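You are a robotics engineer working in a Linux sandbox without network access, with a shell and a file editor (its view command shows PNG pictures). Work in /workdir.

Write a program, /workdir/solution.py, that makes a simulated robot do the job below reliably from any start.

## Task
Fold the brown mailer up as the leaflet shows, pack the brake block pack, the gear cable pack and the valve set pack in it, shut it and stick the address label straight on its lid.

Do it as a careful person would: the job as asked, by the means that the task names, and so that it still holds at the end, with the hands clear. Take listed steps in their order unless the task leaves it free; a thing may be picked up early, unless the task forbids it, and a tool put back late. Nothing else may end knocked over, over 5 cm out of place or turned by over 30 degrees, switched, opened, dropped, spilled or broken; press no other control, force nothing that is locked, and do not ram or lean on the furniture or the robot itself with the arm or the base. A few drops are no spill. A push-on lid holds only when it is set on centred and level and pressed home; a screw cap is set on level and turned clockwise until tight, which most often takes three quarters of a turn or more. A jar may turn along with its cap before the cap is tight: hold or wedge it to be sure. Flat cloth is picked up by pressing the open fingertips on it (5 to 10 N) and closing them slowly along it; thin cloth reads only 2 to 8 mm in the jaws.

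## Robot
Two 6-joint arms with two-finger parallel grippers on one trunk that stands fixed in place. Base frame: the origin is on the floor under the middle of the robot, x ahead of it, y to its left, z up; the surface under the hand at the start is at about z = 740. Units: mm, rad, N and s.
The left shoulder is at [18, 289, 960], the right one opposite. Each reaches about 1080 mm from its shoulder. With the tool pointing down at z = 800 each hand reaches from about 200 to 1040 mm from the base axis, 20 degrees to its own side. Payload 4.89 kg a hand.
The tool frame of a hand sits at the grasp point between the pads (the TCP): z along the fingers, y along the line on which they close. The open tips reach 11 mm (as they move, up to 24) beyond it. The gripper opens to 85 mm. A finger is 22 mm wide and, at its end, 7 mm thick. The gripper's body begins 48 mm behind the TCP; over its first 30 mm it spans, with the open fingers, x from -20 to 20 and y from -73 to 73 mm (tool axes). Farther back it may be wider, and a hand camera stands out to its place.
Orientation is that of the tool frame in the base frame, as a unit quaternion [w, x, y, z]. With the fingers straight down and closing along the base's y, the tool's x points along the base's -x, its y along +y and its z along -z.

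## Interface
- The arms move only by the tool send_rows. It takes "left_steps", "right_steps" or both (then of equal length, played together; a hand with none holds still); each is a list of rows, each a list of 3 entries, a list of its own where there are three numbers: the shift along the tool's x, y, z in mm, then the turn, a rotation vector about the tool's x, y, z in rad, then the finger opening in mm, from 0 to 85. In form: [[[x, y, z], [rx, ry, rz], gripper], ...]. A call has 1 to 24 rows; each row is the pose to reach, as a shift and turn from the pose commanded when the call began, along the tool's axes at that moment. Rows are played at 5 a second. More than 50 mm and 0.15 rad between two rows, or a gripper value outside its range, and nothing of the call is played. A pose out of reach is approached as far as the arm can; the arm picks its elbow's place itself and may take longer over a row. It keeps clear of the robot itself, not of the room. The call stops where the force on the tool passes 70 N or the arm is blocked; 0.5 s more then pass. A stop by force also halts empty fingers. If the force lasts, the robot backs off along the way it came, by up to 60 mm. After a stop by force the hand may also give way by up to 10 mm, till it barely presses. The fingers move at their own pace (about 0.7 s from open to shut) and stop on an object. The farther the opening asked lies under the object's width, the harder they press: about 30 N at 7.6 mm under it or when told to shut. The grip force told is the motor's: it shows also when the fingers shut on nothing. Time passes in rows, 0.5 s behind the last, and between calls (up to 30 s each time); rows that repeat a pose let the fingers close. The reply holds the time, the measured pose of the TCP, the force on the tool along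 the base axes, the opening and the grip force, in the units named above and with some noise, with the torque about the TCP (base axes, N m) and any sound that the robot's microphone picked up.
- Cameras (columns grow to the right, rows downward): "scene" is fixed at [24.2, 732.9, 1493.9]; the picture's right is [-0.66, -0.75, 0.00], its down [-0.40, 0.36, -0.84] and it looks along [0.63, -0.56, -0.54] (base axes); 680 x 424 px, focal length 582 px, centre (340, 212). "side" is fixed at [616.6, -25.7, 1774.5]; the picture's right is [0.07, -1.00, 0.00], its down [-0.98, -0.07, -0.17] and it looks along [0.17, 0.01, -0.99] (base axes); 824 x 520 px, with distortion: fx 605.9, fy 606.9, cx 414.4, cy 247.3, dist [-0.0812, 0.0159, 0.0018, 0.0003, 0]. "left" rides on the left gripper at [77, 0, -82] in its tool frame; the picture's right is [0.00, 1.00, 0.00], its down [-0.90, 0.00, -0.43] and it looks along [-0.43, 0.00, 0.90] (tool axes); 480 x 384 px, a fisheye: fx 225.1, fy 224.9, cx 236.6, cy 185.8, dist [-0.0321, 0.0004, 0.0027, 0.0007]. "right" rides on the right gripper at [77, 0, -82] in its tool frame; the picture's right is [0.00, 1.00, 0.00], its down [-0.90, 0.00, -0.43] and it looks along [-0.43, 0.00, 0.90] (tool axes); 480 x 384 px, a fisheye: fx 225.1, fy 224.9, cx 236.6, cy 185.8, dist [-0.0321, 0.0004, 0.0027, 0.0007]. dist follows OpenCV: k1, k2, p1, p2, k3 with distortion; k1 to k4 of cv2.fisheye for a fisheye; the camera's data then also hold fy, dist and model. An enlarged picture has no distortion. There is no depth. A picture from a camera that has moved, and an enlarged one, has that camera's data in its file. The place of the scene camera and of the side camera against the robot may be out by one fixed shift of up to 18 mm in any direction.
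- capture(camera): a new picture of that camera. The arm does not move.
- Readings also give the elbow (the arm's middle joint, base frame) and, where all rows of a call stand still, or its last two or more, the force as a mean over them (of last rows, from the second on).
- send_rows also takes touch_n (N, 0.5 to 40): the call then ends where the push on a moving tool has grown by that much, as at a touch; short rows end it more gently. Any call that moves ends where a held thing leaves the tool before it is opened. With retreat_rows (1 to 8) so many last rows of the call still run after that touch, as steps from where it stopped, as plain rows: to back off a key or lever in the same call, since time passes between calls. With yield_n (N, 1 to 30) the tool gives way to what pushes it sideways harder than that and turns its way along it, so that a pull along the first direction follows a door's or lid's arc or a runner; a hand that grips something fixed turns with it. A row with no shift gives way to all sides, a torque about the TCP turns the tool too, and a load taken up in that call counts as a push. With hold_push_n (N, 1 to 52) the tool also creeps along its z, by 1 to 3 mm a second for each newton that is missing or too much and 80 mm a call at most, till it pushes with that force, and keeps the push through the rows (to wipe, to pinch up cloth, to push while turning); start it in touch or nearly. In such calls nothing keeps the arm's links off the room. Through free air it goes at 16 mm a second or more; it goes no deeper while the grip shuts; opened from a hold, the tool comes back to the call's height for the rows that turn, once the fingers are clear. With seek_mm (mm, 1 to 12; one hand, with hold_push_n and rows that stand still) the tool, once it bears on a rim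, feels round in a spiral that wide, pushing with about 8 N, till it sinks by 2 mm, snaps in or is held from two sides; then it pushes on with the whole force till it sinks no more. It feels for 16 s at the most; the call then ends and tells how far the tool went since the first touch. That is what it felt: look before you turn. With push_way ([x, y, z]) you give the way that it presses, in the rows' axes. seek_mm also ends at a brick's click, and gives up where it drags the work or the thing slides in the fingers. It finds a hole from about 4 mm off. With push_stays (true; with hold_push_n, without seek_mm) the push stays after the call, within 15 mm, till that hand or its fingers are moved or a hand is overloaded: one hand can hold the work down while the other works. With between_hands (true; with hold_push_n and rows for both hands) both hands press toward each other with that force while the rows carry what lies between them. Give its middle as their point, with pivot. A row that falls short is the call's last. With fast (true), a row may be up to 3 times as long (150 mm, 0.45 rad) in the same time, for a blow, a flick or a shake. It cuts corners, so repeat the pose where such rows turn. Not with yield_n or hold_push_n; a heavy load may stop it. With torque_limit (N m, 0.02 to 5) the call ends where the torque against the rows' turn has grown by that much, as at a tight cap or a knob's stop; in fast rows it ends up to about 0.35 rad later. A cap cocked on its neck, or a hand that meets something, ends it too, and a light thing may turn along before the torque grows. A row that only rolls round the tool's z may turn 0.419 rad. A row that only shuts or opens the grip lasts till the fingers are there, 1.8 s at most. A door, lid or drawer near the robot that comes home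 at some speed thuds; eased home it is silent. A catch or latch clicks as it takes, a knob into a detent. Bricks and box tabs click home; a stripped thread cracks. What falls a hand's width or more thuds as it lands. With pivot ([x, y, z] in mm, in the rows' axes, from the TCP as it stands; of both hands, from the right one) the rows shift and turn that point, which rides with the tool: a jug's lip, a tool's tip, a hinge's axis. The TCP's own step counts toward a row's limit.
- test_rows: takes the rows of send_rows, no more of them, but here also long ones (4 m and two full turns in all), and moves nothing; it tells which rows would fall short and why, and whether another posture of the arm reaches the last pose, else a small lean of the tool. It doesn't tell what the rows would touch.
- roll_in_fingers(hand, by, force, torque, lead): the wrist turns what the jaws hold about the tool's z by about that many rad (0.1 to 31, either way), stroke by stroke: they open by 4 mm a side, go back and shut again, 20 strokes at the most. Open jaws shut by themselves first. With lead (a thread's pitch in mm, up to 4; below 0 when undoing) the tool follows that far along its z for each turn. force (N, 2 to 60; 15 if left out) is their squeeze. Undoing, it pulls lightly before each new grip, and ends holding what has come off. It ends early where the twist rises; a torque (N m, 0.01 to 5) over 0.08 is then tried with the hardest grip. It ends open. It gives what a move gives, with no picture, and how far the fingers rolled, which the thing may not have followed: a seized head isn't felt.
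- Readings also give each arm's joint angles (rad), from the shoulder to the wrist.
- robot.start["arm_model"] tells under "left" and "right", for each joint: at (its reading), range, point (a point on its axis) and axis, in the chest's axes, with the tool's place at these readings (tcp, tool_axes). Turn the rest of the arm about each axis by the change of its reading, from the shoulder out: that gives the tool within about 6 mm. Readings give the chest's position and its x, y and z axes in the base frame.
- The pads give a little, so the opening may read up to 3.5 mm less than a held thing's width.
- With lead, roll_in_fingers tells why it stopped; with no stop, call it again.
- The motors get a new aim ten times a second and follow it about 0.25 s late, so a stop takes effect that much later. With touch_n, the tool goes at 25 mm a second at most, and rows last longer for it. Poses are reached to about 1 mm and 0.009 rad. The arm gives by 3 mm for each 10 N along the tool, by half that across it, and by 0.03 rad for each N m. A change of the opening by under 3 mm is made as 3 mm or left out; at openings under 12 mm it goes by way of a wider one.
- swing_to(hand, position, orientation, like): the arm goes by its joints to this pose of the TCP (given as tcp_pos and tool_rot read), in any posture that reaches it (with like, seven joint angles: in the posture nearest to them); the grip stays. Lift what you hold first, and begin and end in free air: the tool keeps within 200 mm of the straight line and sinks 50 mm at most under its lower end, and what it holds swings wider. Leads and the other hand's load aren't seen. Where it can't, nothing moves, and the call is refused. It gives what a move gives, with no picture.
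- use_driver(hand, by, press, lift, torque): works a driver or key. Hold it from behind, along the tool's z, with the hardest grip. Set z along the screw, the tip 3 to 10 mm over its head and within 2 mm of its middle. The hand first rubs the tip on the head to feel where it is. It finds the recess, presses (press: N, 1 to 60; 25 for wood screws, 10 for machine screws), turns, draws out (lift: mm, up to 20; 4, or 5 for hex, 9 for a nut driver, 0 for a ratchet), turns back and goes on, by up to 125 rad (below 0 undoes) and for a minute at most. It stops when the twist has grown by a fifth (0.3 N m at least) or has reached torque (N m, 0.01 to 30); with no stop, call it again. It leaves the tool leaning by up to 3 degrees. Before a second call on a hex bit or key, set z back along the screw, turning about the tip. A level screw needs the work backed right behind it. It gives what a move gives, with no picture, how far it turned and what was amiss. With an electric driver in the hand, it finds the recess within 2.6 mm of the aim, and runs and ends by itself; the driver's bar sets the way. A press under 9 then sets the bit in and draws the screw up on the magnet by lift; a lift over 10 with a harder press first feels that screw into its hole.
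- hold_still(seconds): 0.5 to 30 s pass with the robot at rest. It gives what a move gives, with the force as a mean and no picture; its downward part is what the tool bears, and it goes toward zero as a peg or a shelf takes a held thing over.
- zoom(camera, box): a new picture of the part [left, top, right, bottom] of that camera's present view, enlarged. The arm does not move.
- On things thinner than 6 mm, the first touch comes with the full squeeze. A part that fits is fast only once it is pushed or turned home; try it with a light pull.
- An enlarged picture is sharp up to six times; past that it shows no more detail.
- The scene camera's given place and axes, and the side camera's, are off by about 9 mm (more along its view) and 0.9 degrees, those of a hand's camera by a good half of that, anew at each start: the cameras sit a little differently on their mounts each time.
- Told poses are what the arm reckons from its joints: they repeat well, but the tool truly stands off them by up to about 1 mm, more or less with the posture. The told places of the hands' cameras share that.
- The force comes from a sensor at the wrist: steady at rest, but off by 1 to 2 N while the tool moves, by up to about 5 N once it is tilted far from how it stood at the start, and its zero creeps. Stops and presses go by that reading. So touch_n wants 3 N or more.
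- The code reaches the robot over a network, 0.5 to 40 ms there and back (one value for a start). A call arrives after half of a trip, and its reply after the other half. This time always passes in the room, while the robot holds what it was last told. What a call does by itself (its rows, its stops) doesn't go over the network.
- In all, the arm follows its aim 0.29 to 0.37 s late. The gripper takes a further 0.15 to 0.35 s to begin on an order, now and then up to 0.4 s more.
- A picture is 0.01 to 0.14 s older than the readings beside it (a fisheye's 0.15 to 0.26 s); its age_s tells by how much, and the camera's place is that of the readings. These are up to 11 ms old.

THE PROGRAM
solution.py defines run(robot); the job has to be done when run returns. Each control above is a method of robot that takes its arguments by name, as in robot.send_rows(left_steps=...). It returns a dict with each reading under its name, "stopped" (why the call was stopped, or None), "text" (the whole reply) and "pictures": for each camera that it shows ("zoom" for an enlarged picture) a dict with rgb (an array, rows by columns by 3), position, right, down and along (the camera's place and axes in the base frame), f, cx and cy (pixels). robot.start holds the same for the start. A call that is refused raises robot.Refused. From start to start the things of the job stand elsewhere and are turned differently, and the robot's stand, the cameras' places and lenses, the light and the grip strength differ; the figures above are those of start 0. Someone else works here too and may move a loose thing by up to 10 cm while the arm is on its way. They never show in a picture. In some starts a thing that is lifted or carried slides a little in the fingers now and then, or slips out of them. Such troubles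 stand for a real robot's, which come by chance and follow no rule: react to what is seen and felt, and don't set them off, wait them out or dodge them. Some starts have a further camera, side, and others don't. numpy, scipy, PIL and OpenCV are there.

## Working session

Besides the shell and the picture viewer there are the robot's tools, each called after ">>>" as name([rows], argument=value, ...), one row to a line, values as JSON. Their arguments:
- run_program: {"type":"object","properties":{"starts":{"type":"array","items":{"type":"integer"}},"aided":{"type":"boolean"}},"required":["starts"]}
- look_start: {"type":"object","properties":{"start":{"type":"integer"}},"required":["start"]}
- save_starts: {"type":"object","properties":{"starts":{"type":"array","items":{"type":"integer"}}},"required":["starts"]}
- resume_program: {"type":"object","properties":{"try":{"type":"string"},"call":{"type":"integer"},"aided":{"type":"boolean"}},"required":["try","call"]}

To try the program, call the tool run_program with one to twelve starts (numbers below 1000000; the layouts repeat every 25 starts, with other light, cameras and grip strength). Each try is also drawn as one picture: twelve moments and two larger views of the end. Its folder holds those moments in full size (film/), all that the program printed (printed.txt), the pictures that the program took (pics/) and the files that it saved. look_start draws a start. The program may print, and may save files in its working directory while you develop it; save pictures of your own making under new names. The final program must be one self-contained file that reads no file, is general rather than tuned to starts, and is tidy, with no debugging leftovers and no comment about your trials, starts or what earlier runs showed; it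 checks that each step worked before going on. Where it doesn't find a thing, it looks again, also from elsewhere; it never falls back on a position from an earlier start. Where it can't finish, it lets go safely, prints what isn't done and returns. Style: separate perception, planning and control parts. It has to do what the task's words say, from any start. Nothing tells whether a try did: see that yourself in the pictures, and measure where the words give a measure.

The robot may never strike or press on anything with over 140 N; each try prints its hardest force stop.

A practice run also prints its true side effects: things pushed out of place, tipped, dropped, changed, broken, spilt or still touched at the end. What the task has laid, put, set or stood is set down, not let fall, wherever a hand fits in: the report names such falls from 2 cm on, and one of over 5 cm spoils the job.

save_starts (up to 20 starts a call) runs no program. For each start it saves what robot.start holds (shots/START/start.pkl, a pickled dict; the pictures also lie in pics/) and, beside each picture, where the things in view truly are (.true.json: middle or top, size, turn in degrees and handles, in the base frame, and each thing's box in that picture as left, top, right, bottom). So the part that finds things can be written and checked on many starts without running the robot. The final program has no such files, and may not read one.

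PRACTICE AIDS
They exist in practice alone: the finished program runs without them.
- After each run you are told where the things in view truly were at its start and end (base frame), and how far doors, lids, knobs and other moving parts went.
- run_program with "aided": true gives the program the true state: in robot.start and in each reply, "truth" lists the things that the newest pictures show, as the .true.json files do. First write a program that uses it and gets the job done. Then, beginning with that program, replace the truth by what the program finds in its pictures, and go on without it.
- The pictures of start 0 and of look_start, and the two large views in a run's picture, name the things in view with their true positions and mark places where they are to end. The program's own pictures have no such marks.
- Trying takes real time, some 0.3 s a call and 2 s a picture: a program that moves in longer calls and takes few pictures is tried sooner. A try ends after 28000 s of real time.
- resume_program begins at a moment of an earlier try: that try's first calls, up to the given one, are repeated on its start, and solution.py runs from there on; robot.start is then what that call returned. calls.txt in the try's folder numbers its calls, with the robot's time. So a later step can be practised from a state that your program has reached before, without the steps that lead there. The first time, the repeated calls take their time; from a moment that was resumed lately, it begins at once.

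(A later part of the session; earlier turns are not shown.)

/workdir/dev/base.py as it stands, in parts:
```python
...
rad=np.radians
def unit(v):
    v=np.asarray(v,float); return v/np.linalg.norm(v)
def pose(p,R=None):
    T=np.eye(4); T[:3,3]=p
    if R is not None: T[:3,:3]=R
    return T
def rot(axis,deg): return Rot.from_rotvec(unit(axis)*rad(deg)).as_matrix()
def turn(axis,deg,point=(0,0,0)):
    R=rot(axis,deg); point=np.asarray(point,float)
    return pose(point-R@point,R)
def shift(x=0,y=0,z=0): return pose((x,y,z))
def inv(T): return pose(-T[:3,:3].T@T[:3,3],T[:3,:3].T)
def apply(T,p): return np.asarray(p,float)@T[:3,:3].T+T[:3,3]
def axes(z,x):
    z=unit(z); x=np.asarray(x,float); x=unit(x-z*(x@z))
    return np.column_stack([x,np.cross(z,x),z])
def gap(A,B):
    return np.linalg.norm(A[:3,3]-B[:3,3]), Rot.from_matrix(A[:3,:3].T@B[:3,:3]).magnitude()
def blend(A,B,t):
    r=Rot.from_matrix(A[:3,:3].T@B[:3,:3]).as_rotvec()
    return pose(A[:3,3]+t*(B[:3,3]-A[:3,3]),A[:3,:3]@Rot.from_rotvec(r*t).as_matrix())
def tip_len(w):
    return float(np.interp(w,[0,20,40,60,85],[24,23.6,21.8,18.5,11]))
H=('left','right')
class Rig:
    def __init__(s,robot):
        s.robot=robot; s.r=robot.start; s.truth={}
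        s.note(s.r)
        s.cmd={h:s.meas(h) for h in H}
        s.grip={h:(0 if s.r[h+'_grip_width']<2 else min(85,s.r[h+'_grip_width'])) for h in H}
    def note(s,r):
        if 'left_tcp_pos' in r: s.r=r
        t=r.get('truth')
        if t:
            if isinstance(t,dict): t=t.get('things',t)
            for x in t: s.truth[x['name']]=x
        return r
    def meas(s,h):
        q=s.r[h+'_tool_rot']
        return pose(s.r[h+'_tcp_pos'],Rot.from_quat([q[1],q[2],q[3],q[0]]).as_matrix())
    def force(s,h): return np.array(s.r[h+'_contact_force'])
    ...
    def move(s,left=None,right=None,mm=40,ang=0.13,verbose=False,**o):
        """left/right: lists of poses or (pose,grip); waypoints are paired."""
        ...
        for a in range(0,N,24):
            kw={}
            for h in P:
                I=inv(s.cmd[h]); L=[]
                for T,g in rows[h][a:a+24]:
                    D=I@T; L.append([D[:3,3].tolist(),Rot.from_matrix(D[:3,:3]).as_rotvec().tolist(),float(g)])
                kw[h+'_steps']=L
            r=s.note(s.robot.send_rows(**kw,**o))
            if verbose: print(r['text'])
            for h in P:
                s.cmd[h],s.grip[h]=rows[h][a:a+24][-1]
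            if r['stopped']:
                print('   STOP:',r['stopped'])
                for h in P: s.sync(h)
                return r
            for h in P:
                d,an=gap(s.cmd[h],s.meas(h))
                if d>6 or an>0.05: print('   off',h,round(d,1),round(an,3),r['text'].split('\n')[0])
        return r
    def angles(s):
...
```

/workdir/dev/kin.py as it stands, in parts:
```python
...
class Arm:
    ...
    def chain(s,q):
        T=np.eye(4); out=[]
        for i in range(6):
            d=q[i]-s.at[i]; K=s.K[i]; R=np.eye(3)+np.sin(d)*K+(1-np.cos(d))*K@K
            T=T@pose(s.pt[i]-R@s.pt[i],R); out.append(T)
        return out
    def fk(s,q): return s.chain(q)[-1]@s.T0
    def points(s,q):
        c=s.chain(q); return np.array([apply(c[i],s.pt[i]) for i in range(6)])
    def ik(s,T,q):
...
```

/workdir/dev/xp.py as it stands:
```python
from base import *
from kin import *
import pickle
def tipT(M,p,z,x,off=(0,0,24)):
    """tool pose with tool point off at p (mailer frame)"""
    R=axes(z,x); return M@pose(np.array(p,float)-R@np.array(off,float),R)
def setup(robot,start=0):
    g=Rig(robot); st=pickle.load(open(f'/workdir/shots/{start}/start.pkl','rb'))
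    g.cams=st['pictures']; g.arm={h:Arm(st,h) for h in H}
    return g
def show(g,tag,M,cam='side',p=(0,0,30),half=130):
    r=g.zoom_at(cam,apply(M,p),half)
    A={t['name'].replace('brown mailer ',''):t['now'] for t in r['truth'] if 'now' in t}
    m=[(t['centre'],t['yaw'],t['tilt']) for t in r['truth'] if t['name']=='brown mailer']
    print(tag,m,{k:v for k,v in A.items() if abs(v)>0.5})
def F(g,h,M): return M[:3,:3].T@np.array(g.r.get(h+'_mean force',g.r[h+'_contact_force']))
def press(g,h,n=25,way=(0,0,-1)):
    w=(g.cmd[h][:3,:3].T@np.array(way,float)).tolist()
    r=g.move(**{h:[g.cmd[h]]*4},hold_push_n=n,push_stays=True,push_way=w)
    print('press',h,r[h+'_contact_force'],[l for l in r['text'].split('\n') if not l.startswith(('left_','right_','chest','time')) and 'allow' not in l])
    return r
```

View /workdir/pics/outline.png

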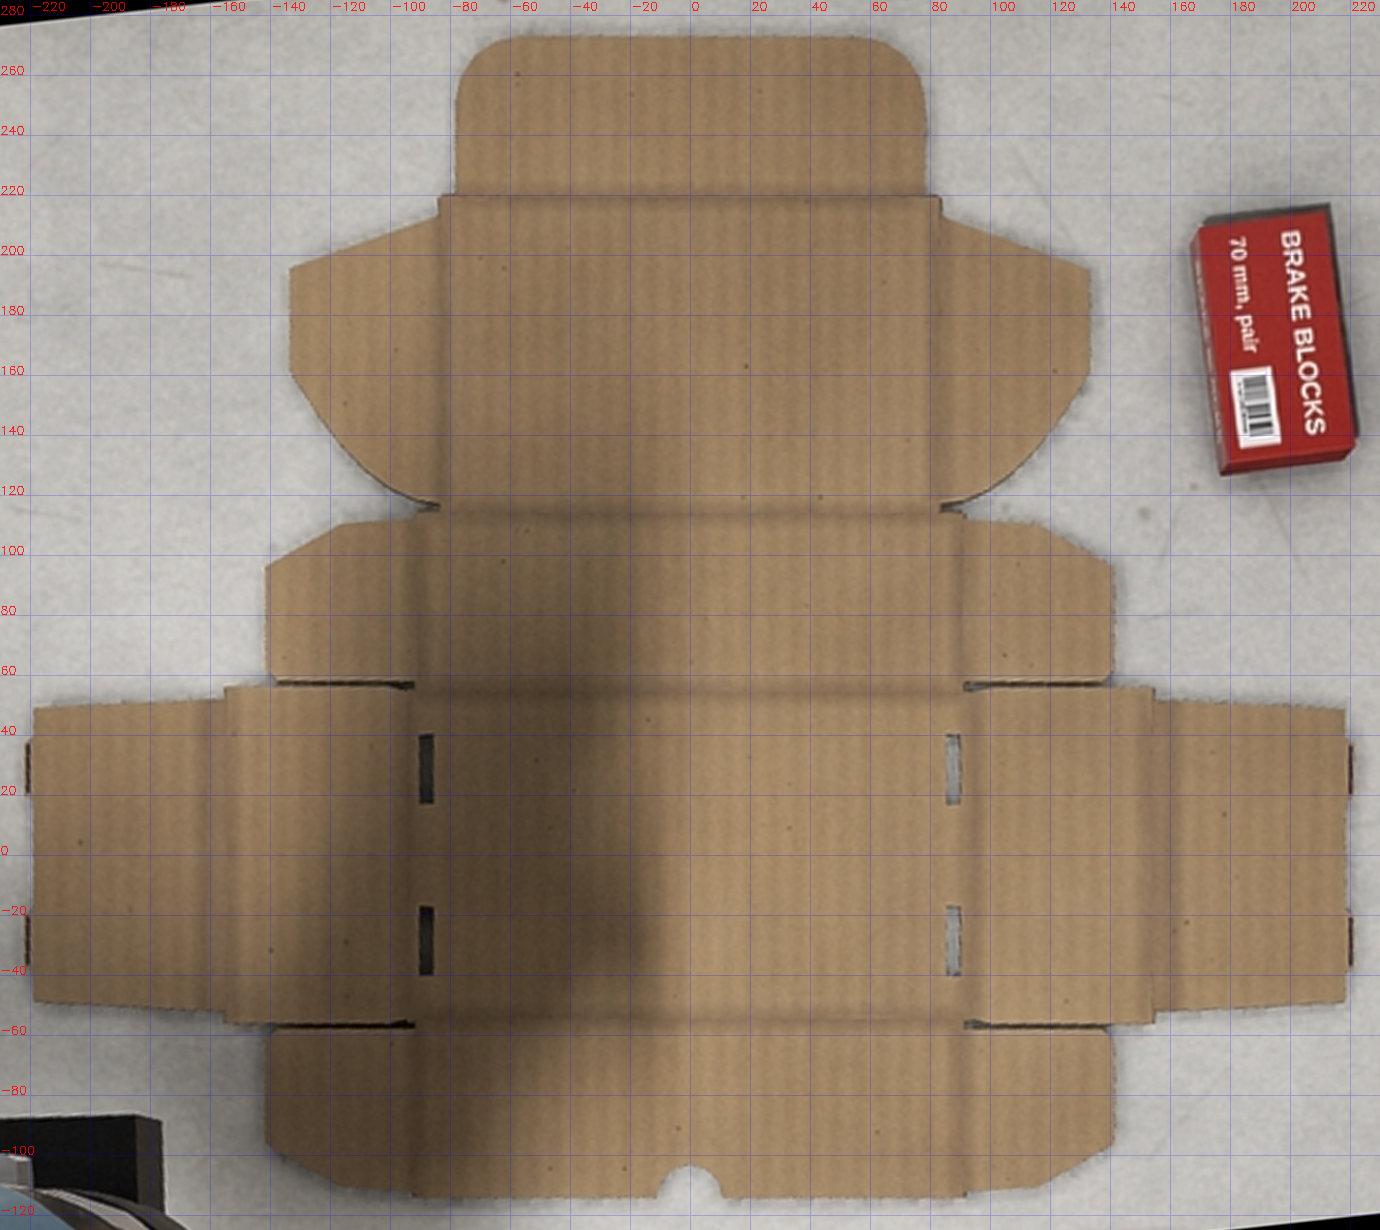

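```bash
cd /workdir/dev; cat > model.py <<'EOF'
"""Offline geometry: blank, hands, arms; clearances and drawing."""
from base import *
from kin import *
import cv2
from scipy.spatial import cKDTree, ConvexHull
def mir(P): return [(-x,y) for x,y in P][::-1]
PAN={}
def add(n,par,pt,ax,poly): PAN[n]=(par,pt,ax,np.array(poly,float))
add('base',None,None,None,[(-93.4,-54),(93.4,-54),(93.4,54),(-93.4,54)])
add('front wall','base',(0,-54),(-1,0,0),[(-91,-113),(91,-113),(91,-54),(-91,-54)])
add('back wall','base',(0,54),(1,0,0),[(-91,54),(91,54),(91,112.8),(-91,112.8)])
add('lid','back wall',(0,112.8),(1,0,0),[(-83,112.8),(83,112.8),(83,218),(-83,218)])
add('tuck flap','lid',(0,217.5),(1,0,0),[(-77.8,217.5),(77.8,217.5),(77.8,250),(72,264),(58,270.3),(-58,270.3),(-72,264),(-77.8,250)])
for n,s in(('right',1),('left',-1)):
    f=(lambda P:P) if s>0 else mir
    ax=(0,-s,0)
    ear=[(90,57.5),(140,57.5),(140,95.5),(116,109),(90,111.5)]
    add(n+' back ear','back wall',(90*s,0),ax,f(ear))
    add(n+' front ear','front wall',(90*s,0),ax,f([(x,-y) for x,y in ear][::-1]))
    add(n+' outer wall','base',(93.4*s,0),ax,f([(93.4,-55.5),(152.3,-55.5),(152.3,55.5),(93.4,55.5)]))
    add(n+' wall top',n+' outer wall',(152.3*s,0),ax,f([(152.3,-51.5),(159.1,-51.5),(159.1,51.5),(152.3,51.5)]))
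    add(n+' inner wall',n+' wall top',(159.1*s,0),ax,f([(159.1,-51.5),(216.8,-48.3),(216.8,48.3),(159.1,51.5)]))
    add(n+' lid wing','lid',(82.2*s,0),ax,f([(82.2,115),(97,118.5),(109,127),(120,140),(132.3,161),(132.3,194),(82.2,211)]))
def frames(A):
    F={'base':np.eye(4)}
    for n,(par,pt,ax,_) in PAN.items():
        if par: F[n]=F[par]@turn(ax,A.get(n,0),(pt[0],pt[1],1.5))
    return F
def prism(poly,z0,z1): return np.vstack([np.c_[poly,np.full(len(poly),z)] for z in(z0,z1)])
def box(x,y,z): return np.array([[a,b,c] for a in x for b in y for c in z],float)
def cyl(a,b,r,n=14):
    a=np.array(a,float);b=np.array(b,float);R=axes(b-a,[0.31,0.53,0.79]);t=np.linspace(0,2*np.pi,n,endpoint=False)
    c=r*np.c_[np.cos(t),np.sin(t),0*t]@R.T; return np.vstack([a+c,b+c])
def ex(poly,hx): return np.array([[x,y,z] for y,z in poly for x in(-hx,hx)],float)
def hand_parts(w):
    L=tip_len(w); h=w/2; P=[]
    ky=np.interp(w,[0,40,85],[57,62,66]); kz=np.interp(w,[0,40,85],[-64,-75,-90])
    for s in(1,-1):
        m=np.array([1,s,1])
        P.append(('pad',box((-11,11),(h,h+7),(L-37.5,L))*m))
        P.append(('finger',ex([(h+6,L-6.5),(h+11,L-6.5),(h+13,L-12),(h+13,L-42),(h+6,L-42)],7.5)*m))
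        P.append(('knuckle',ex([(h,L-37.5),(h+13,L-37.5),(h+32,L-44),(h+33,L-52),(h,L-52)],14)*m))
        P.append(('knuckle',ex([(h+20,L-48),(h+33,L-48),(ky+7,kz+2),(ky+2,kz-8),(ky-8,kz-4)],14)*m))
        P.append(('knuckle',ex([(h+1,L-45),(h+14,L-45),(20,-85),(6,-80)],19)*m))
        P.append(('knuckle',ex([(ky,kz+6),(ky,kz-7),(30,-92),(30,-78)],6)*m))
    P.append(('palm',ex([(-15,-48),(15,-48),(30,-60),(43,-85),(38,-102),(-38,-102),(-43,-85),(-30,-60)],20)))
    P.append(('body',cyl((0,0,-102),(0,0,-200),39)))
    P.append(('box',box((-54,-30),(-18,18),(-125,-84))))
    P.append(('cam',ex([(0,0)],0)[:0].tolist() or np.array([[x,y,z] for x,z in((68,-96),(90,-85),(101,-108),(78,-120)) for y in(-20,20)],float)))
    P.append(('cam',cyl((38,0,-126),(75,0,-110),7,6)))
    return P
def sample(V,d):
    h=ConvexHull(V); out=[]
    for t in h.simplices:
        a,b,c=V[t]; n=int(max(np.linalg.norm(a-b),np.linalg.norm(a-c),np.linalg.norm(b-c))/d)+1
        i,j=np.mgrid[0:n+1,0:n+1]; k=i+j<=n; out.append(a+np.outer(i[k]/n,b-a)+np.outer(j[k]/n,c-a))
    P=np.vstack(out); _,u=np.unique(np.round(P/(d*.7)),axis=0,return_index=True)
    return np.vstack([P[u],V])
_c={}
def cloud(w):
    w=round(w/2)*2
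    if w not in _c:
        P=[(n,sample(V,{'pad':2,'finger':2.5,'body':7}.get(n,4))) for n,V in hand_parts(w)]
        _c[w]=(np.vstack([p for _,p in P]),np.concatenate([[n]*len(p) for n,p in P]))
    return _c[w]
def arm_segs(arm,q):
    p=arm.points(q); c=arm.chain(q); T=arm.fk(q); a=c[2][:3,:3]@arm.ax[2]
    s=np.sign((p[4]-p[3])@a); a=a*s
    return [(p[1],p[2],62),(p[2]+a*130,p[2]-a*40,62),(p[2]+a*125,p[3]+a*(125+(p[2]-p[3])@a),46),(p[3]+a*(80+(p[2]-p[3])@a),p[4],46),
            (p[4]-unit(p[5]-p[4])*25,p[5],46),(p[5]-T[:3,2]*25,apply(T,(0,0,-200)),46)]
def pdist(P,poly):
    """signed distance of points to a 3 mm prism"""
    a=poly; b=np.roll(poly,-1,0); e=b-a; Q=P[:,None,:2]-a
    t=np.clip((Q*e).sum(2)/(e*e).sum(1),0,1); d=np.linalg.norm(Q-t[...,None]*e,axis=2).min(1)
    ins=(e[:,0]*Q[...,1]-e[:,1]*Q[...,0]>=0).all(1); d=np.where(ins,-d,d); dz=np.abs(P[:,2]-1.5)-1.5
    return np.where((d<0)&(dz<0),np.maximum(d,dz),np.hypot(np.maximum(d,0),np.maximum(dz,0)))
def clear(T,w,A,lim=6,skip=()):
    """hand pose in the mailer frame against the panels and the table"""
    P,N=cloud(w); P=apply(T,P); out={}
    for n,Fm in frames(A).items():
        Q=apply(inv(Fm),P); poly=PAN[n][3]
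        k=(np.abs(Q[:,2]-1.5)<lim+1.5)&(Q[:,:2]>poly.min(0)-lim).all(1)&(Q[:,:2]<poly.max(0)+lim).all(1)
        if k.any():
            d=pdist(Q[k],poly)
            for part in set(N[k][d<lim]):
                if (part,n) not in skip: out[str(part)+'/'+n]=round(float(d[N[k]==part].min()),1)
    for part in set(N[P[:,2]<lim]):
        if part not in('pad','finger'): out[str(part)+'/table']=round(float(P[N==part,2].min()),1)
    return out
def hands_gap(Ta,wa,Tb,wb):
    return float(cKDTree(apply(Ta,cloud(wa)[0])).query(apply(Tb,cloud(wb)[0][::2]))[0].min())
def segpts(S):
    return np.vstack([np.c_[np.linspace(a,b,12),np.full(12,r)] for a,b,r in S])
def arms_gap(arms,qs,ws):
    S=[segpts(arm_segs(a,q)) for a,q in zip(arms,qs)]; Ts=[a.fk(q) for a,q in zip(arms,qs)]
    d=(np.linalg.norm(S[0][:,None,:3]-S[1][None,:,:3],axis=2)-S[0][:,3:]-S[1][:,3]).min()
    for i in(0,1): d=min(d,(cKDTree(apply(Ts[i],cloud(ws[i])[0][::3])).query(S[1-i][:,:3])[0]-S[1-i][:,3]).min())
    return float(min(d,hands_gap(Ts[0],ws[0],Ts[1],ws[1])))
def solve(arm,T,q=None):
    q=arm.at if q is None else q; A=arm.fk(q); d,a=gap(A,T); ok=True
    for t in np.linspace(0,1,int(max(d/80,a/.3))+2)[1:]: q,ok=arm.ik(blend(A,T,t),q)
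    return q,ok
def draw(A,hands=(),az=20,el=30,scale=1.3,size=(520,440),ctr=(0,20,80),extra=()):
    obj=[(apply(Fm,prism(PAN[n][3],0,3)),(110,160,205)) for n,Fm in frames(A).items()]
    for i,(T,w) in enumerate(hands): obj+=[(apply(T,V),((190,130,110),(110,120,200))[i%2]) for n,V in hand_parts(w)]
    obj+=list(extra)
    f=np.array([-np.sin(rad(az))*np.cos(rad(el)),np.cos(rad(az))*np.cos(rad(el)),-np.sin(rad(el))]); r=unit(np.cross(f,[0,0,1])); d=np.cross(f,r)
    W,Hh=size; im=np.full((Hh,W,3),255,np.uint8); zb=np.full((Hh,W),1e9); yy,xx=np.mgrid[0:Hh,0:W]
    for V,col in obj:
        Q=(V-ctr)@np.c_[r,d,f]*scale+[W/2,Hh/2,0]; h=ConvexHull(Q)
        for t,e in zip(h.simplices,h.equations):
            if e[2]>-1e-3: continue
            m=np.zeros((Hh,W),np.uint8); cv2.fillConvexPoly(m,np.round(Q[t,:2]).astype(np.int32),1); k=np.nonzero(m)
            z=-(e[3]+e[0]*k[1]+e[1]*k[0])/e[2]; z=np.clip(z,Q[t,2].min(),Q[t,2].max()); u=z<zb[k]; k=(k[0][u],k[1][u]); zb[k]=z[u]
            im[k]=np.array(col)*(0.55+0.45*abs(e[:3]@unit([.35,.6,.7])))
    return im
def sheet(ims,name,cols=3):
    ims=list(ims)
    while len(ims)%cols: ims.append(255+0*ims[0])
    cv2.imwrite('/workdir/pics/'+name+'.png',np.vstack([np.hstack(ims[i:i+cols]) for i in range(0,len(ims),cols)]))
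EOF
cat > t1.py <<'EOF'
from model import *
from xp import tipT
I=np.eye(4)
st=pickle.load(open('/workdir/shots/0/start.pkl','rb')); arms=[Arm(st,h) for h in H]
M=pose([746,-34.3,740],rot([0,0,1],-92))
L=tipT(I,(15,-15,3),(0.6,-0.1,-0.8),(-1,0,0),(11,0,24))
ims=[]
for a,y,z in((0,-113,0),(90,-55.5,40),(120,-38,35)):
    R=tipT(I,(40,y,z),(0,0,-1),(0,-1,0),(-11,0,24))
    A={'front wall':a}
    qs=[solve(ar,M@T) for ar,T in zip(arms,(L,R))]
    print(a,clear(L,0,A),clear(R,0,A),hands_gap(L,0,R,0),[q[1] for q in qs],arms_gap(arms,[q[0] for q in qs],(0,0)))
    ex_=[(apply(inv(M),cyl(a_,b,r)),(200,200,200)) for ar,q in zip(arms,qs) for a_,b,r in arm_segs(ar,q[0])]
    ims.append(draw(A,[(L,0),(R,0)],extra=ex_,scale=0.5 if a==0 else 1.2,az=60 if a else 10))
sheet(ims,'t')
EOF
time python3 t1.py
```

```text
0 {'pad/base': -0.9, 'finger/base': 5.9} {'pad/front wall': -0.0, 'finger/front wall': 4.9} 40.12213042117605 [True, True] 40.14282750024943
90 {'pad/base': -0.9, 'finger/base': 5.9, 'knuckle/front wall': -1.5} {'pad/front wall': -0.0, 'finger/front wall': 3.5} 11.949164255966506 [True, True] 11.985753247438995
120 {'pad/base': -0.9, 'finger/base': 5.9, 'knuckle/front wall': -1.5, 'palm/front wall': 4.2, 'finger/front wall': 2.2, 'cam/left front ear': -0.6} {'pad/front wall': 1.4} 5.747304075854882 [True, True] 5.778388810144218
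real	0m1.813s
user	0m1.967s
sys	0m0.040s
```

View /workdir/pics/t.png

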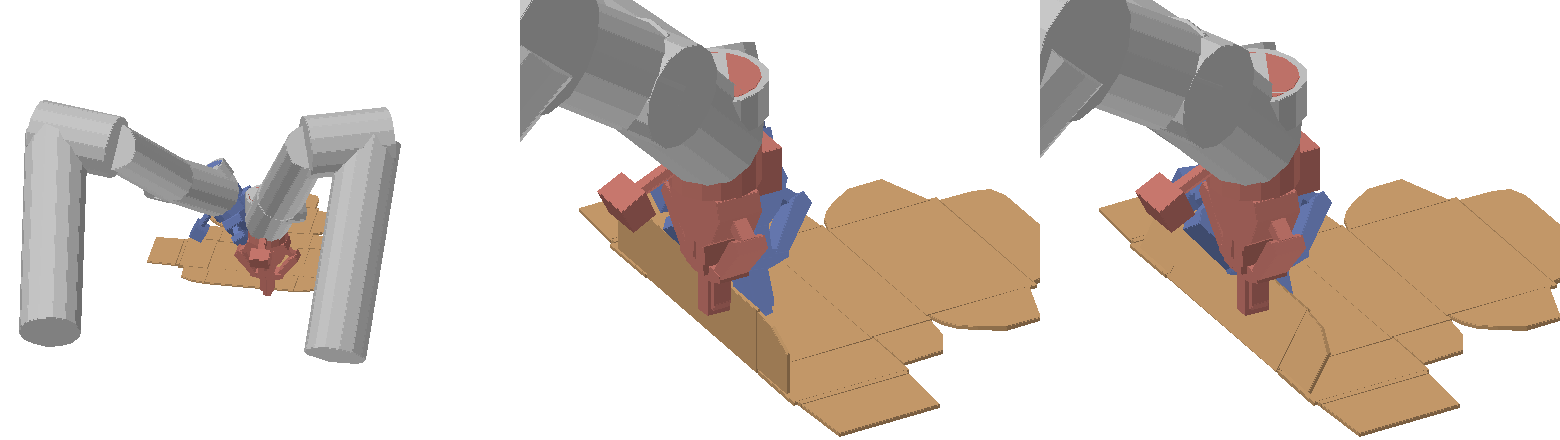

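```bash
cd /workdir; cat >> dev/xp.py <<'EOF'
def bear(g,h,n,way=(0,0,-1),k=3.3):
    way=np.array(way,float)
    for i in range(4):
        f=-np.array(g.r[h+'_contact_force'])@way
        if i and abs(f-n)<0.12*n: break
        T=pose(way*(n-f)/k)@g.cmd[h]
        g.move(**{h:[T,T]},mm=4)
    print('bear',h,g.r[h+'_contact_force'],i)
EOF
cat > solution.py <<'EOF'
import sys,os,time
sys.path.insert(0,'/workdir/dev')
from xp import *
def run(robot):
    g=setup(robot)
    M=pose([746,-34.3,740],rot([0,0,1],-92))
    L=tipT(M,(25,10,3),(0,-0.1,-1),(0,1,0),(0,0,11))
    def Rr(y,z,t=0): return tipT(M,(25,y,z),(0,np.sin(rad(t)),-np.cos(rad(t))),(0,-1,0),(-11,0,24))
    tip=lambda:apply(inv(M)@g.meas('right'),(-11,0,24))
    mid=tipT(M,(-60,0,200),(0,0,-1),(1,0,0))
    g.move(left=[(mid,85),shift(z=60)@L,shift(z=8)@L])
    g.move(right=[(Rr(-120,120),0),Rr(-120,10)])
    r=g.move(left=[shift(z=-10)@L],touch_n=5,mm=5); print('L',apply(inv(M)@g.meas('left'),(0,0,11)))
    bear(g,'left',35)
    g.move(right=[Rr(-120,-5)],touch_n=4,mm=3); z0=tip()[2]; print('z0',z0,F(g,'right',M))
    g.move(right=[Rr(-120,z0+0.2),Rr(-113,z0+0.2)],mm=3)
    Hh=57.9; r_=Hh-10
    arc=lambda a,r_=r_,t=0:Rr(-54-r_*np.cos(rad(a)),z0+0.2+r_*np.sin(rad(a)),t)
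    for a in (0,10,20,30,40,50):
        g.move(right=[arc(a)]*3,mm=4); print(a,tip(),F(g,'right',M),F(g,'left',M))
        if a in (20,50): show(g,a,M,'scene',p=(0,-60,20),half=90)
    g.move(right=[arc(45,Hh),arc(40,Hh+8)]*1,mm=2);show(g,'released',M,'scene',p=(0,-60,20),half=90)
    g.note(robot.hold_still(seconds=10));show(g,'10s',M,'scene',p=(0,-60,20),half=90)
EOF
```

```text
(no output)
```

>>> run_program(starts=[0], aided=true)

```text
start 0: the program ran to its end; ended at 46 s after 23 calls; force stops 0; side effects: none; picture: runs/012_start0/film.png
truly, at the start (base frame, mm): brown mailer middle [746.0, -34.0, 741.0], turned -92.0 degrees; brake block pack middle [907.0, -231.0, 749.0], turned -174.0 degrees; brown mailer inside top [750.0, -35.0, 743.0], turned -92.0 degrees; gear cable pack middle [697.0, -347.0, 748.0], turned 96.0 degrees; valve set pack middle [807.0, -354.0, 748.0], turned -116.0 degrees; address label middle [879.0, 333.0, 800.0], turned -57.0 degrees; brown mailer left front ear middle [668.0, 82.0, 741.0], turned to -0.0 degrees (shut 90.0, open 0.0); brown mailer front wall middle [663.0, -32.0, 741.0], turned to 0.0 degrees (shut 90.0, open 0.0); brown mailer left outer wall middle [750.0, 89.0, 741.0], turned to -0.0 degrees (shut 90.0, open 0.0); brown mailer left wall top middle [751.0, 121.0, 741.0], turned to 0.0 degrees (shut 90.0, open 0.0); brown mailer left inner wall middle [752.0, 154.0, 741.0], turned to 0.0 degrees (shut 90.0, open 0.0); brown mailer left back ear middle [832.0, 77.0, 741.0], turned to 0.0 degrees (shut 90.0, open 0.0); brown mailer right front ear middle [660.0, -145.0, 741.0], turned to -0.0 degrees (shut 90.0, open 0.0); brown mailer back wall middle [830.0, -37.0, 741.0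], turned to -0.0 degrees (shut 90.0, open 0.0); brown mailer right outer wall middle [742.0, -157.0, 741.0], turned to -0.0 degrees (shut 90.0, open 0.0); brown mailer right inner wall middle [740.0, -222.0, 741.0], turned to 0.0 degrees (shut 90.0, open 0.0)
truly, at the end (base frame, mm): brown mailer middle [746.0, -34.0, 741.0], turned -92.0 degrees; brake block pack middle [907.0, -231.0, 749.0], turned -174.0 degrees; brown mailer inside top [750.0, -35.0, 743.0], turned -92.0 degrees; gear cable pack middle [697.0, -347.0, 748.0], turned 96.0 degrees; valve set pack middle [807.0, -354.0, 748.0], turned -116.0 degrees; address label middle [879.0, 333.0, 800.0], turned -57.0 degrees; brown mailer back wall middle [830.0, -37.0, 741.0], turned to -0.0 degrees (shut 90.0, open 0.0); brown mailer front wall middle [663.0, -32.0, 741.0], turned to 0.0 degrees (shut 90.0, open 0.0); brown mailer right outer wall middle [742.0, -157.0, 741.0], turned to -0.0 degrees (shut 90.0, open 0.0); brown mailer left outer wall middle [750.0, 89.0, 741.0], turned to -0.0 degrees (shut 90.0, open 0.0); brown mailer right back ear middle [824.0, -151.0, 741.0], turned to 0.0 degrees (shut 90.0, open 0.0); brown mailer left back ear middle [832.0, 77.0, 741.0], turned to 0.0 degrees (shut 90.0, open 0.0); brown mailer right front ear middle [660.0, -145.0, 741.0], turned to -0.0 degrees (shut 90.0, open 0.0); brown mailer left front ear middle [668.0, 82.0, 741.0], turned to -0.0 degrees (shut 90.0, open 0.0); brown mailer right wall top middle [741.0, -190.0, 741.0], turned to 0.0 degrees (shut 90.0, open 0.0); brown mailer lid middle [911.0, -40.0, 741.0], turned to -0.0 degrees (shut 90.0, open 0.0)
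truly, parts that move: brown mailer left front ear turns from 90 (shut) to 0 (open) degrees: -0 at the start, -0 to -0 on the way, -0 at the end; brown mailer front wall turns from 90 (shut) to 0 (open) degrees: 0 at the start, 0 to 0 on the way, 0 at the end; brown mailer left outer wall turns from 90 (shut) to 0 (open) degrees: -0 at the start, -0 to -0 on the way, -0 at the end; brown mailer left wall top turns from 90 (shut) to 0 (open) degrees: 0 at the start, 0 to 0 on the way, 0 at the end; brown mailer left inner wall turns from 90 (shut) to 0 (open) degrees: 0 at the start, 0 to 0 on the way, 0 at the end; brown mailer left back ear turns from 90 (shut) to 0 (open) degrees: 0 at the start, 0 to 0 on the way, 0 at the end; brown mailer right front ear turns from 90 (shut) to 0 (open) degrees: -0 at the start, -0 to -0 on the way, -0 at the end; brown mailer back wall turns from 90 (shut) to 0 (open) degrees: -0 at the start, -0 to -0 on the way, -0 at the end
   off left 37.1 0.342 time_s: 5.1
   off left 98.1 0.463 time_s: 6.0
   off right 95.3 0.006 time_s: 9.1
   off left 97.9 0.463 time_s: 10.5
L [-0.2  7.7 87.6]
   off left 97.7 0.463 time_s: 12.0
   off left 97.7 0.463 time_s: 13.5
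   off left 97.7 0.463 time_s: 15.0
   off left 97.9 0.463 time_s: 16.4
bear left [-0.3, 0.8, 0.0] 3
   off right 94.7 0.006 time_s: 18.1
z0 89.65569169739182 [-0.1  0.6  1.1]
   off right 94.4 0.008 time_s: 23.6
   off right 92.8 0.007 time_s: 26.3
   off right 94.1 0.007 time_s: 27.2
0 [  24.7 -119.8  182.3] [ 0.4 -0.3  0.3] [-0.2 -0.7  0.1]
   off right 86.1 0.007 time_s: 28.2
10 [  24.7 -119.8  182.3] [-0.1 -0.3  0.2] [-0.5 -0.7 -0.1]
   off right 78.8 0.007 time_s: 29.3
20 [  24.7 -119.8  182.3] [-0.1 -0.4  0.2] [-0.5 -0.7 -0.1]
20 [([746.0, -34.0, 741.0], -92.0, 0)] {}
   off right 72.7 0.007 time_s: 30.4
30 [  24.7 -119.8  182.3] [-0.2 -0.3  0.2] [-0.7 -0.3 -0.3]
   off right 68.1 0.007 time_s: 31.5
40 [  24.7 -119.8  182.3] [-0.1 -0.1  0.4] [-0.3 -0.2 -0.3]
   off right 65.8 0.007 time_s: 32.6
50 [  24.7 -119.8  182.3] [ 0.2 -0.4  0.3] [-0.7 -0.3 -0.4]
50 [([746.0, -34.0, 741.0], -92.0, 0)] {}
   off right 65.8 0.007 time_s: 35.5
released [([746.0, -34.0, 741.0], -92.0, 0)] {}
10s [([746.0, -34.0, 741.0], -92.0, 0)] {}
```

```bash
cd /workdir; python3 - <<'EOF'
s=open('dev/base.py').read()
s=s.replace("""if d>6 or an>0.05: print('   off',h,round(d,1),round(an,3),r['text'].split('\\n')[0])""","""if (d>6 or an>0.05) and np.linalg.norm(s.force(h))<5 or 'out of reach' in r['text'] or 'clear' in r['text']:
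                    print('   off',h,round(d,1),round(an,3),remarks(r))
                    if d>15 or an>0.15: raise SystemExit""")
s=s.replace("class Rig:","""def remarks(r): return [l for l in r['text'].split('\\n') if not l.startswith(('left_','right_','chest','time')) and 'allow' not in l]
class Rig:""")
s=s.replace("print('   STOP:',r['stopped'])","if 'as much as was asked' not in r['stopped']: print('   STOP:',r['stopped'])")
s=s.replace("if verbose: print(r['text'])","if verbose: print(r['text'])\n            elif not r['stopped'] and remarks(r): print('   ',remarks(r))")
open('dev/base.py','w').write(s)
s=open('solution.py').read()
s=s.replace("(0,0,-1),(1,0,0))","(0,0,-1),(-1,0,0))")
open('solution.py','w').write(s)
EOF
```

```text
(no output)
```

>>> run_program(starts=[0], aided=true)

```text
start 0: the program ran to its end; ended at 10 s after 3 calls; force stops 0; side effects: none; picture: runs/013_start0/film.png
truly, at the start (base frame, mm): brown mailer middle [746.0, -34.0, 741.0], turned -92.0 degrees; brake block pack middle [907.0, -231.0, 749.0], turned -174.0 degrees; brown mailer inside top [750.0, -35.0, 743.0], turned -92.0 degrees; gear cable pack middle [697.0, -347.0, 748.0], turned 96.0 degrees; valve set pack middle [807.0, -354.0, 748.0], turned -116.0 degrees; address label middle [879.0, 333.0, 800.0], turned -57.0 degrees; brown mailer left front ear middle [668.0, 82.0, 741.0], turned to -0.0 degrees (shut 90.0, open 0.0); brown mailer front wall middle [663.0, -32.0, 741.0], turned to 0.0 degrees (shut 90.0, open 0.0); brown mailer left outer wall middle [750.0, 89.0, 741.0], turned to -0.0 degrees (shut 90.0, open 0.0); brown mailer left wall top middle [751.0, 121.0, 741.0], turned to 0.0 degrees (shut 90.0, open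 0.0); brown mailer left inner wall middle [752.0, 154.0, 741.0], turned to 0.0 degrees (shut 90.0, open 0.0); brown mailer left back ear middle [832.0, 77.0, 741.0], turned to 0.0 degrees (shut 90.0, open 0.0); brown mailer right front ear middle [660.0, -145.0, 741.0], turned to -0.0 degrees (shut 90.0, open 0.0); brown mailer back wall middle [830.0, -37.0, 741.0], turned to -0.0 degrees (shut 90.0, open 0.0); brown mailer right outer wall middle [742.0, -157.0, 741.0], turned to -0.0 degrees (shut 90.0, open 0.0); brown mailer right inner wall middle [740.0, -222.0, 741.0], turned to 0.0 degrees (shut 90.0, open 0.0)
truly, at the end (base frame, mm): brown mailer middle [746.0, -34.0, 741.0], turned -92.0 degrees; brake block pack middle [907.0, -231.0, 749.0], turned -174.0 degrees; brown mailer inside top [750.0, -35.0, 743.0], turned -92.0 degrees; gear cable pack middle [697.0, -347.0, 748.0], turned 96.0 degrees; valve set pack middle [807.0, -354.0, 748.0], turned -116.0 degrees; address label middle [879.0, 333.0, 800.0], turned -57.0 degrees; brown mailer back wall middle [830.0, -37.0, 741.0], turned to -0.0 degrees (shut 90.0, open 0.0); brown mailer front wall middle [663.0, -32.0, 741.0], turned to 0.0 degrees (shut 90.0, open 0.0); brown mailer right outer wall middle [742.0, -157.0, 741.0], turned to -0.0 degrees (shut 90.0, open 0.0); brown mailer right back ear middle [824.0, -151.0, 741.0], turned to 0.0 degrees (shut 90.0, open 0.0); brown mailer right front ear middle [660.0, -145.0, 741.0], turned to -0.0 degrees (shut 90.0, open 0.0); brown mailer right wall top middle [741.0, -190.0, 741.0], turned to 0.0 degrees (shut 90.0, open 0.0); brown mailer left outer wall middle [750.0, 89.0, 741.0], turned to -0.0 degrees (shut 90.0, open 0.0); brown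 mailer left back ear middle [832.0, 77.0, 741.0], turned to 0.0 degrees (shut 90.0, open 0.0); brown mailer lid middle [911.0, -40.0, 741.0], turned to -0.0 degrees (shut 90.0, open 0.0); brown mailer right inner wall middle [740.0, -222.0, 741.0], turned to 0.0 degrees (shut 90.0, open 0.0)
truly, parts that move: brown mailer left front ear turns from 90 (shut) to 0 (open) degrees: -0 at the start, -0 to -0 on the way, -0 at the end; brown mailer front wall turns from 90 (shut) to 0 (open) degrees: 0 at the start, 0 to 0 on the way, 0 at the end; brown mailer left outer wall turns from 90 (shut) to 0 (open) degrees: -0 at the start, -0 to -0 on the way, -0 at the end; brown mailer left wall top turns from 90 (shut) to 0 (open) degrees: 0 at the start, 0 to 0 on the way, 0 at the end; brown mailer left inner wall turns from 90 (shut) to 0 (open) degrees: 0 at the start, 0 to 0 on the way, 0 at the end; brown mailer left back ear turns from 90 (shut) to 0 (open) degrees: 0 at the start, 0 to 0 on the way, 0 at the end; brown mailer right front ear turns from 90 (shut) to 0 (open) degrees: -0 at the start, -0 to -0 on the way, -0 at the end; brown mailer back wall turns from 90 (shut) to 0 (open) degrees: -0 at the start, -0 to -0 on the way, -0 at the end
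    ['right hand out of reach, approached as far as the arm can: row 11 (row 11: the arm would meet the other arm; short by 17.0 mm and 0.0 rad)']
   off right 117.5 0.005 ['right hand out of reach, approached as far as the arm can: row 11 (row 11: the arm would meet the other arm; short by 17.0 mm and 0.0 rad)']
```

```bash
cd /workdir; cat > solution.py <<'EOF'
import sys,os,time,re
sys.path.insert(0,'/workdir/dev')
from xp import *
def run(robot):
    g=setup(robot); rng=np.random.default_rng(1); out=[]
    def rows(h,Ts,w):
        I=inv(g.cmd[h]); return [[(I@T)[:3,3].tolist(),Rot.from_matrix((I@T)[:3,:3]).as_rotvec().tolist(),w] for T in Ts]
    D=np.diag([-1.,1,-1]); t0=time.time()
    for w in (0,85):
      g.move(left=[(pose([600,250,1000],D),w)]*5,right=[(pose([600,-300,1000],D),0)]*5)
      for i in range(110 if w==0 else 50):
        P={}
        for h,s in(('left',1),('right',-1)):
            tilt=rng.choice([0,rng.uniform(0,60)],p=[.2,.8]); az=rad(rng.uniform(-70,100))
            d=np.array([-np.sin(az),s*np.cos(az),0])
            P[h]=rot(np.cross([0,0,1],d),tilt)@rot([0,0,1],rng.uniform(-110,110))@D
        L=pose([700,0,900],P['left']); a=rad(rng.uniform(-50,50)); d=np.array([np.sin(a),-np.cos(a),0]); dz=rng.uniform(-30,60)
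        f=lambda s:pose(L[:3,3]+d*s+[0,0,dz],P['right'])
        S=np.linspace(340,-5,24); res=None
        for k in range(2):
            Ss=S if k==0 else np.r_[340,np.linspace(res+16,res-6,23)]
            t=robot.test_rows(left_steps=rows('left',[L]*24,w),right_steps=rows('right',[f(s) for s in Ss],0))['text']
            if i<2 and w==0: print(t[:500])
            m=re.search(r'row (\d+): ([^;]*);',t)
            if not m or 'other arm' not in m.group(2) or int(m.group(1))==1: res=None; break
            res=Ss[int(m.group(1))-1]
        if res is not None: out.append((L,w,f(res),res))
    print(len(out),time.time()-t0)
    pickle.dump(out,open('/workdir/dev/guard.pkl','wb'))
EOF
```

```text
(no output)
```

>>> run_program(starts=[0])

```text
start 0: the program ran to its end; ended at 9 s after 213 calls; force stops 0; side effects: none; picture: runs/014_start0/film.png
truly, at the start (base frame, mm): brown mailer middle [746.0, -34.0, 741.0], turned -92.0 degrees; brake block pack middle [907.0, -231.0, 749.0], turned -174.0 degrees; brown mailer inside top [750.0, -35.0, 743.0], turned -92.0 degrees; gear cable pack middle [697.0, -347.0, 748.0], turned 96.0 degrees; valve set pack middle [807.0, -354.0, 748.0], turned -116.0 degrees; address label middle [879.0, 333.0, 800.0], turned -57.0 degrees; brown mailer left front ear middle [668.0, 82.0, 741.0], turned to -0.0 degrees (shut 90.0, open 0.0); brown mailer front wall middle [663.0, -32.0, 741.0], turned to 0.0 degrees (shut 90.0, open 0.0); brown mailer left outer wall middle [750.0, 89.0, 741.0], turned to -0.0 degrees (shut 90.0, open 0.0); brown mailer left wall top middle [751.0, 121.0, 741.0], turned to 0.0 degrees (shut 90.0, open 0.0); brown mailer left inner wall middle [752.0, 154.0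, 741.0], turned to 0.0 degrees (shut 90.0, open 0.0); brown mailer left back ear middle [832.0, 77.0, 741.0], turned to 0.0 degrees (shut 90.0, open 0.0); brown mailer right front ear middle [660.0, -145.0, 741.0], turned to -0.0 degrees (shut 90.0, open 0.0); brown mailer back wall middle [830.0, -37.0, 741.0], turned to -0.0 degrees (shut 90.0, open 0.0); brown mailer right outer wall middle [742.0, -157.0, 741.0], turned to -0.0 degrees (shut 90.0, open 0.0); brown mailer right inner wall middle [740.0, -222.0, 741.0], turned to 0.0 degrees (shut 90.0, open 0.0)
truly, at the end (base frame, mm): brown mailer middle [746.0, -34.0, 741.0], turned -92.0 degrees; brake block pack middle [907.0, -231.0, 749.0], turned -174.0 degrees; brown mailer inside top [750.0, -35.0, 743.0], turned -92.0 degrees; gear cable pack middle [697.0, -347.0, 748.0], turned 96.0 degrees; valve set pack middle [807.0, -354.0, 748.0], turned -116.0 degrees; address label middle [879.0, 333.0, 800.0], turned -57.0 degrees; brown mailer right inner wall middle [740.0, -222.0, 741.0], turned to 0.0 degrees (shut 90.0, open 0.0); brown mailer right front ear middle [660.0, -145.0, 741.0], turned to -0.0 degrees (shut 90.0, open 0.0); brown mailer right wall top middle [741.0, -190.0, 741.0], turned to 0.0 degrees (shut 90.0, open 0.0); brown mailer left inner wall middle [752.0, 154.0, 741.0], turned to 0.0 degrees (shut 90.0, open 0.0); brown mailer left front ear middle [668.0, 82.0, 741.0], turned to -0.0 degrees (shut 90.0, open 0.0); brown mailer left wall top middle [751.0, 121.0, 741.0], turned to 0.0 degrees (shut 90.0, open 0.0); brown mailer right outer wall middle [742.0, -157.0, 741.0], turned to -0.0 degrees (shut 90.0, open 0.0); brown mailer left outer wall middle [750.0, 89.0, 741.0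], turned to -0.0 degrees (shut 90.0, open 0.0); brown mailer right back ear middle [824.0, -151.0, 741.0], turned to 0.0 degrees (shut 90.0, open 0.0); brown mailer front wall middle [663.0, -32.0, 741.0], turned to 0.0 degrees (shut 90.0, open 0.0)
truly, parts that move: brown mailer left front ear turns from 90 (shut) to 0 (open) degrees: -0 at the start, -0 to -0 on the way, -0 at the end; brown mailer front wall turns from 90 (shut) to 0 (open) degrees: 0 at the start, 0 to 0 on the way, 0 at the end; brown mailer left outer wall turns from 90 (shut) to 0 (open) degrees: -0 at the start, -0 to -0 on the way, -0 at the end; brown mailer left wall top turns from 90 (shut) to 0 (open) degrees: 0 at the start, 0 to 0 on the way, 0 at the end; brown mailer left inner wall turns from 90 (shut) to 0 (open) degrees: 0 at the start, 0 to 0 on the way, 0 at the end; brown mailer left back ear turns from 90 (shut) to 0 (open) degrees: 0 at the start, 0 to 0 on the way, 0 at the end; brown mailer right front ear turns from 90 (shut) to 0 (open) degrees: -0 at the start, -0 to -0 on the way, -0 at the end; brown mailer back wall turns from 90 (shut) to 0 (open) degrees: -0 at the start, -0 to -0 on the way, -0 at the end
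every row is in reach
every row is in reach
51 44.89392042160034
```

```bash
cd /workdir/dev; cat > t2.py <<'EOF'
from model import *
st=pickle.load(open('/workdir/shots/0/start.pkl','rb')); arms=[Arm(st,h) for h in H]
D=pickle.load(open('guard.pkl','rb'))
def parts(arm,T,w):
    q,ok=solve(arm,T); P,N=cloud(w); d={n:np.c_[apply(T,P[N==n]),np.zeros((N==n).sum())] for n in set(N)}
    for i,s in enumerate(arm_segs(arm,q)): d['s%d'%i]=segpts([s])
    return d
res=[]
for L,w,R,s in D:
    a=parts(arms[0],L,w); b=parts(arms[1],R,0); o=[]
    for n,p in a.items():
        t=cKDTree(p[:,:3])
        for m,q in b.items(): o.append((round(float((t.query(q[:,:3])[0]).min()-p[0,3]-q[0,3]),1),str(n)+'-'+str(m)))
    o.sort(); res.append((o[:3],w,round(s)))
for r in sorted(res): print(r)
EOF
python3 t2.py
```

```text
([(-45.0, 's4-box'), (-33.8, 's4-s4'), (-28.2, 's4-s5')], 85, 4)
([(-45.0, 's4-cam'), (-44.7, 's5-cam'), (-14.5, 's5-s4')], 0, 83)
([(-45.0, 's5-cam'), (-44.1, 's4-cam'), (-28.1, 's4-body')], 85, 5)
([(-44.2, 's4-cam'), (-25.1, 's5-cam'), (-17.7, 's5-s4')], 85, 65)
([(-44.1, 'cam-s4'), (-24.6, 'cam-s5'), (-15.7, 's4-s5')], 0, 75)
([(-43.8, 's5-cam'), (-36.3, 's4-cam'), (0.3, 'knuckle-knuckle')], 0, 10)
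([(-42.2, 'box-s4'), (-34.2, 's4-s4'), (-28.6, 'body-s4')], 0, 3)
([(-41.3, 's4-cam'), (-41.0, 's5-cam'), (-24.2, 's4-body')], 0, 24)
([(-39.1, 's4-box'), (-27.0, 's5-box'), (-26.4, 's4-s4')], 0, 40)
([(-37.8, 's4-palm'), (-29.7, 's4-knuckle'), (-23.4, 's4-body')], 85, -2)
([(-35.9, 's4-cam'), (-34.7, 's5-cam'), (-22.0, 's4-body')], 0, 28)
([(-35.7, 's4-s4'), (-29.6, 'body-s4'), (-29.3, 's4-body')], 85, 0)
([(-34.5, 'cam-s4'), (-15.0, 's5-s5'), (-14.2, 's4-s4')], 0, 77)
([(-33.8, 's4-cam'), (-22.4, 's5-cam'), (-20.8, 's5-s4')], 0, 50)
([(-33.7, 's4-palm'), (-30.3, 's4-knuckle'), (-29.3, 's4-body')], 85, 13)
([(-33.3, 's4-palm'), (-25.0, 's5-palm'), (-24.9, 's4-knuckle')], 85, 6)
([(-32.6, 's4-box'), (-20.5, 's5-box'), (-19.6, 's4-s4')], 0, 36)
([(-32.4, 's4-palm'), (-29.8, 's4-cam'), (-25.3, 's4-knuckle')], 85, 27)
([(-32.1, 'cam-s4'), (-19.2, 's4-s5'), (-17.7, 's5-s5')], 0, 61)
([(-31.8, 's4-s4'), (-30.9, 's4-s5'), (-24.0, 's4-body')], 85, 21)
([(-31.6, 'palm-s4'), (-25.5, 'body-s4'), (-22.0, 's4-s5')], 0, 33)
([(-30.9, 's4-box'), (-20.7, 's4-s4'), (-18.8, 's5-s4')], 0, 66)
([(-30.7, 'cam-s4'), (-21.3, 'cam-s5'), (-20.5, 's4-s5')], 0, 53)
([(-30.6, 's4-cam'), (-19.1, 's4-s4'), (-18.2, 's5-s5')], 0, 71)
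([(-29.6, 's4-cam'), (-20.2, 's5-cam'), (0.3, 'cam-knuckle')], 0, 51)
([(-28.4, 's4-box'), (-16.8, 's4-s4'), (-16.5, 's5-box')], 0, 48)
([(-28.1, 's4-s5'), (-26.3, 's4-s4'), (-21.2, 'body-s4')], 0, 14)
([(-27.1, 's4-box'), (-16.6, 's4-palm'), (-16.1, 's5-box')], 0, 50)
([(-26.9, 's4-s4'), (-25.8, 's4-s5'), (-20.0, 's5-s4')], 0, 46)
([(-26.7, 's4-cam'), (-20.7, 'cam-s4'), (-13.0, 's4-s4')], 0, 79)
([(-26.0, 's5-cam'), (-10.4, 's4-cam'), (0.2, 'palm-finger')], 85, -3)
([(-25.9, 's4-s4'), (-24.0, 's4-s5'), (-22.5, 'body-s4')], 0, 30)
([(-25.6, 's4-palm'), (-20.7, 's4-body'), (-20.1, 's4-knuckle')], 0, 46)
([(-24.9, 's4-box'), (-22.2, 's5-box'), (-12.6, 's4-s4')], 85, 73)
([(-24.9, 's4-box'), (-13.6, 's4-s4'), (-11.9, 's4-s5')], 85, 25)
([(-22.8, 's4-palm'), (-17.9, 's4-box'), (-17.8, 's5-s4')], 0, 32)
([(-22.8, 's5-s4'), (-17.9, 's4-palm'), (-16.3, 's4-knuckle')], 85, 51)
([(-22.6, 's5-s4'), (-21.5, 's4-body'), (-20.0, 's4-s4')], 0, 30)
([(-22.3, 's5-cam'), (-10.6, 's4-cam'), (0.2, 'knuckle-knuckle')], 85, 19)
([(-22.2, 's4-box'), (-20.3, 's5-box'), (-12.0, 's5-s4')], 0, 79)
([(-20.7, 's5-s4'), (-14.6, 's4-box'), (-14.6, 's4-palm')], 0, 54)
([(-20.4, 'cam-s4'), (-14.6, 's4-box'), (-13.0, 's5-s5')], 0, 79)
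([(-20.1, 's4-palm'), (-17.5, 's5-s4'), (-14.6, 's4-body')], 0, 59)
([(-19.9, 's4-s4'), (-18.7, 's5-s4'), (-16.5, 's5-s5')], 85, 69)
([(-19.5, 'box-s4'), (-14.8, 's4-s5'), (-13.8, 'box-s5')], 0, 82)
([(-18.7, 's5-s4'), (-16.8, 's4-palm'), (-14.9, 's5-s5')], 85, 63)
([(-17.6, 'box-s4'), (-10.5, 's5-s5'), (-9.9, 's4-s4')], 0, 94)
([(-16.4, 's5-cam'), (-12.0, 's4-cam'), (0.2, 'knuckle-finger')], 85, 72)
([(-15.0, 's4-s5'), (-15.0, 's5-s5'), (-10.8, 's4-s4')], 0, 77)
([(-13.0, 's5-s5'), (-12.3, 's4-s4'), (-12.1, 's5-s4')], 0, 79)
([(-8.6, 's5-s5'), (-8.5, 's5-s4'), (-1.3, 'body-s5')], 0, 105)
```

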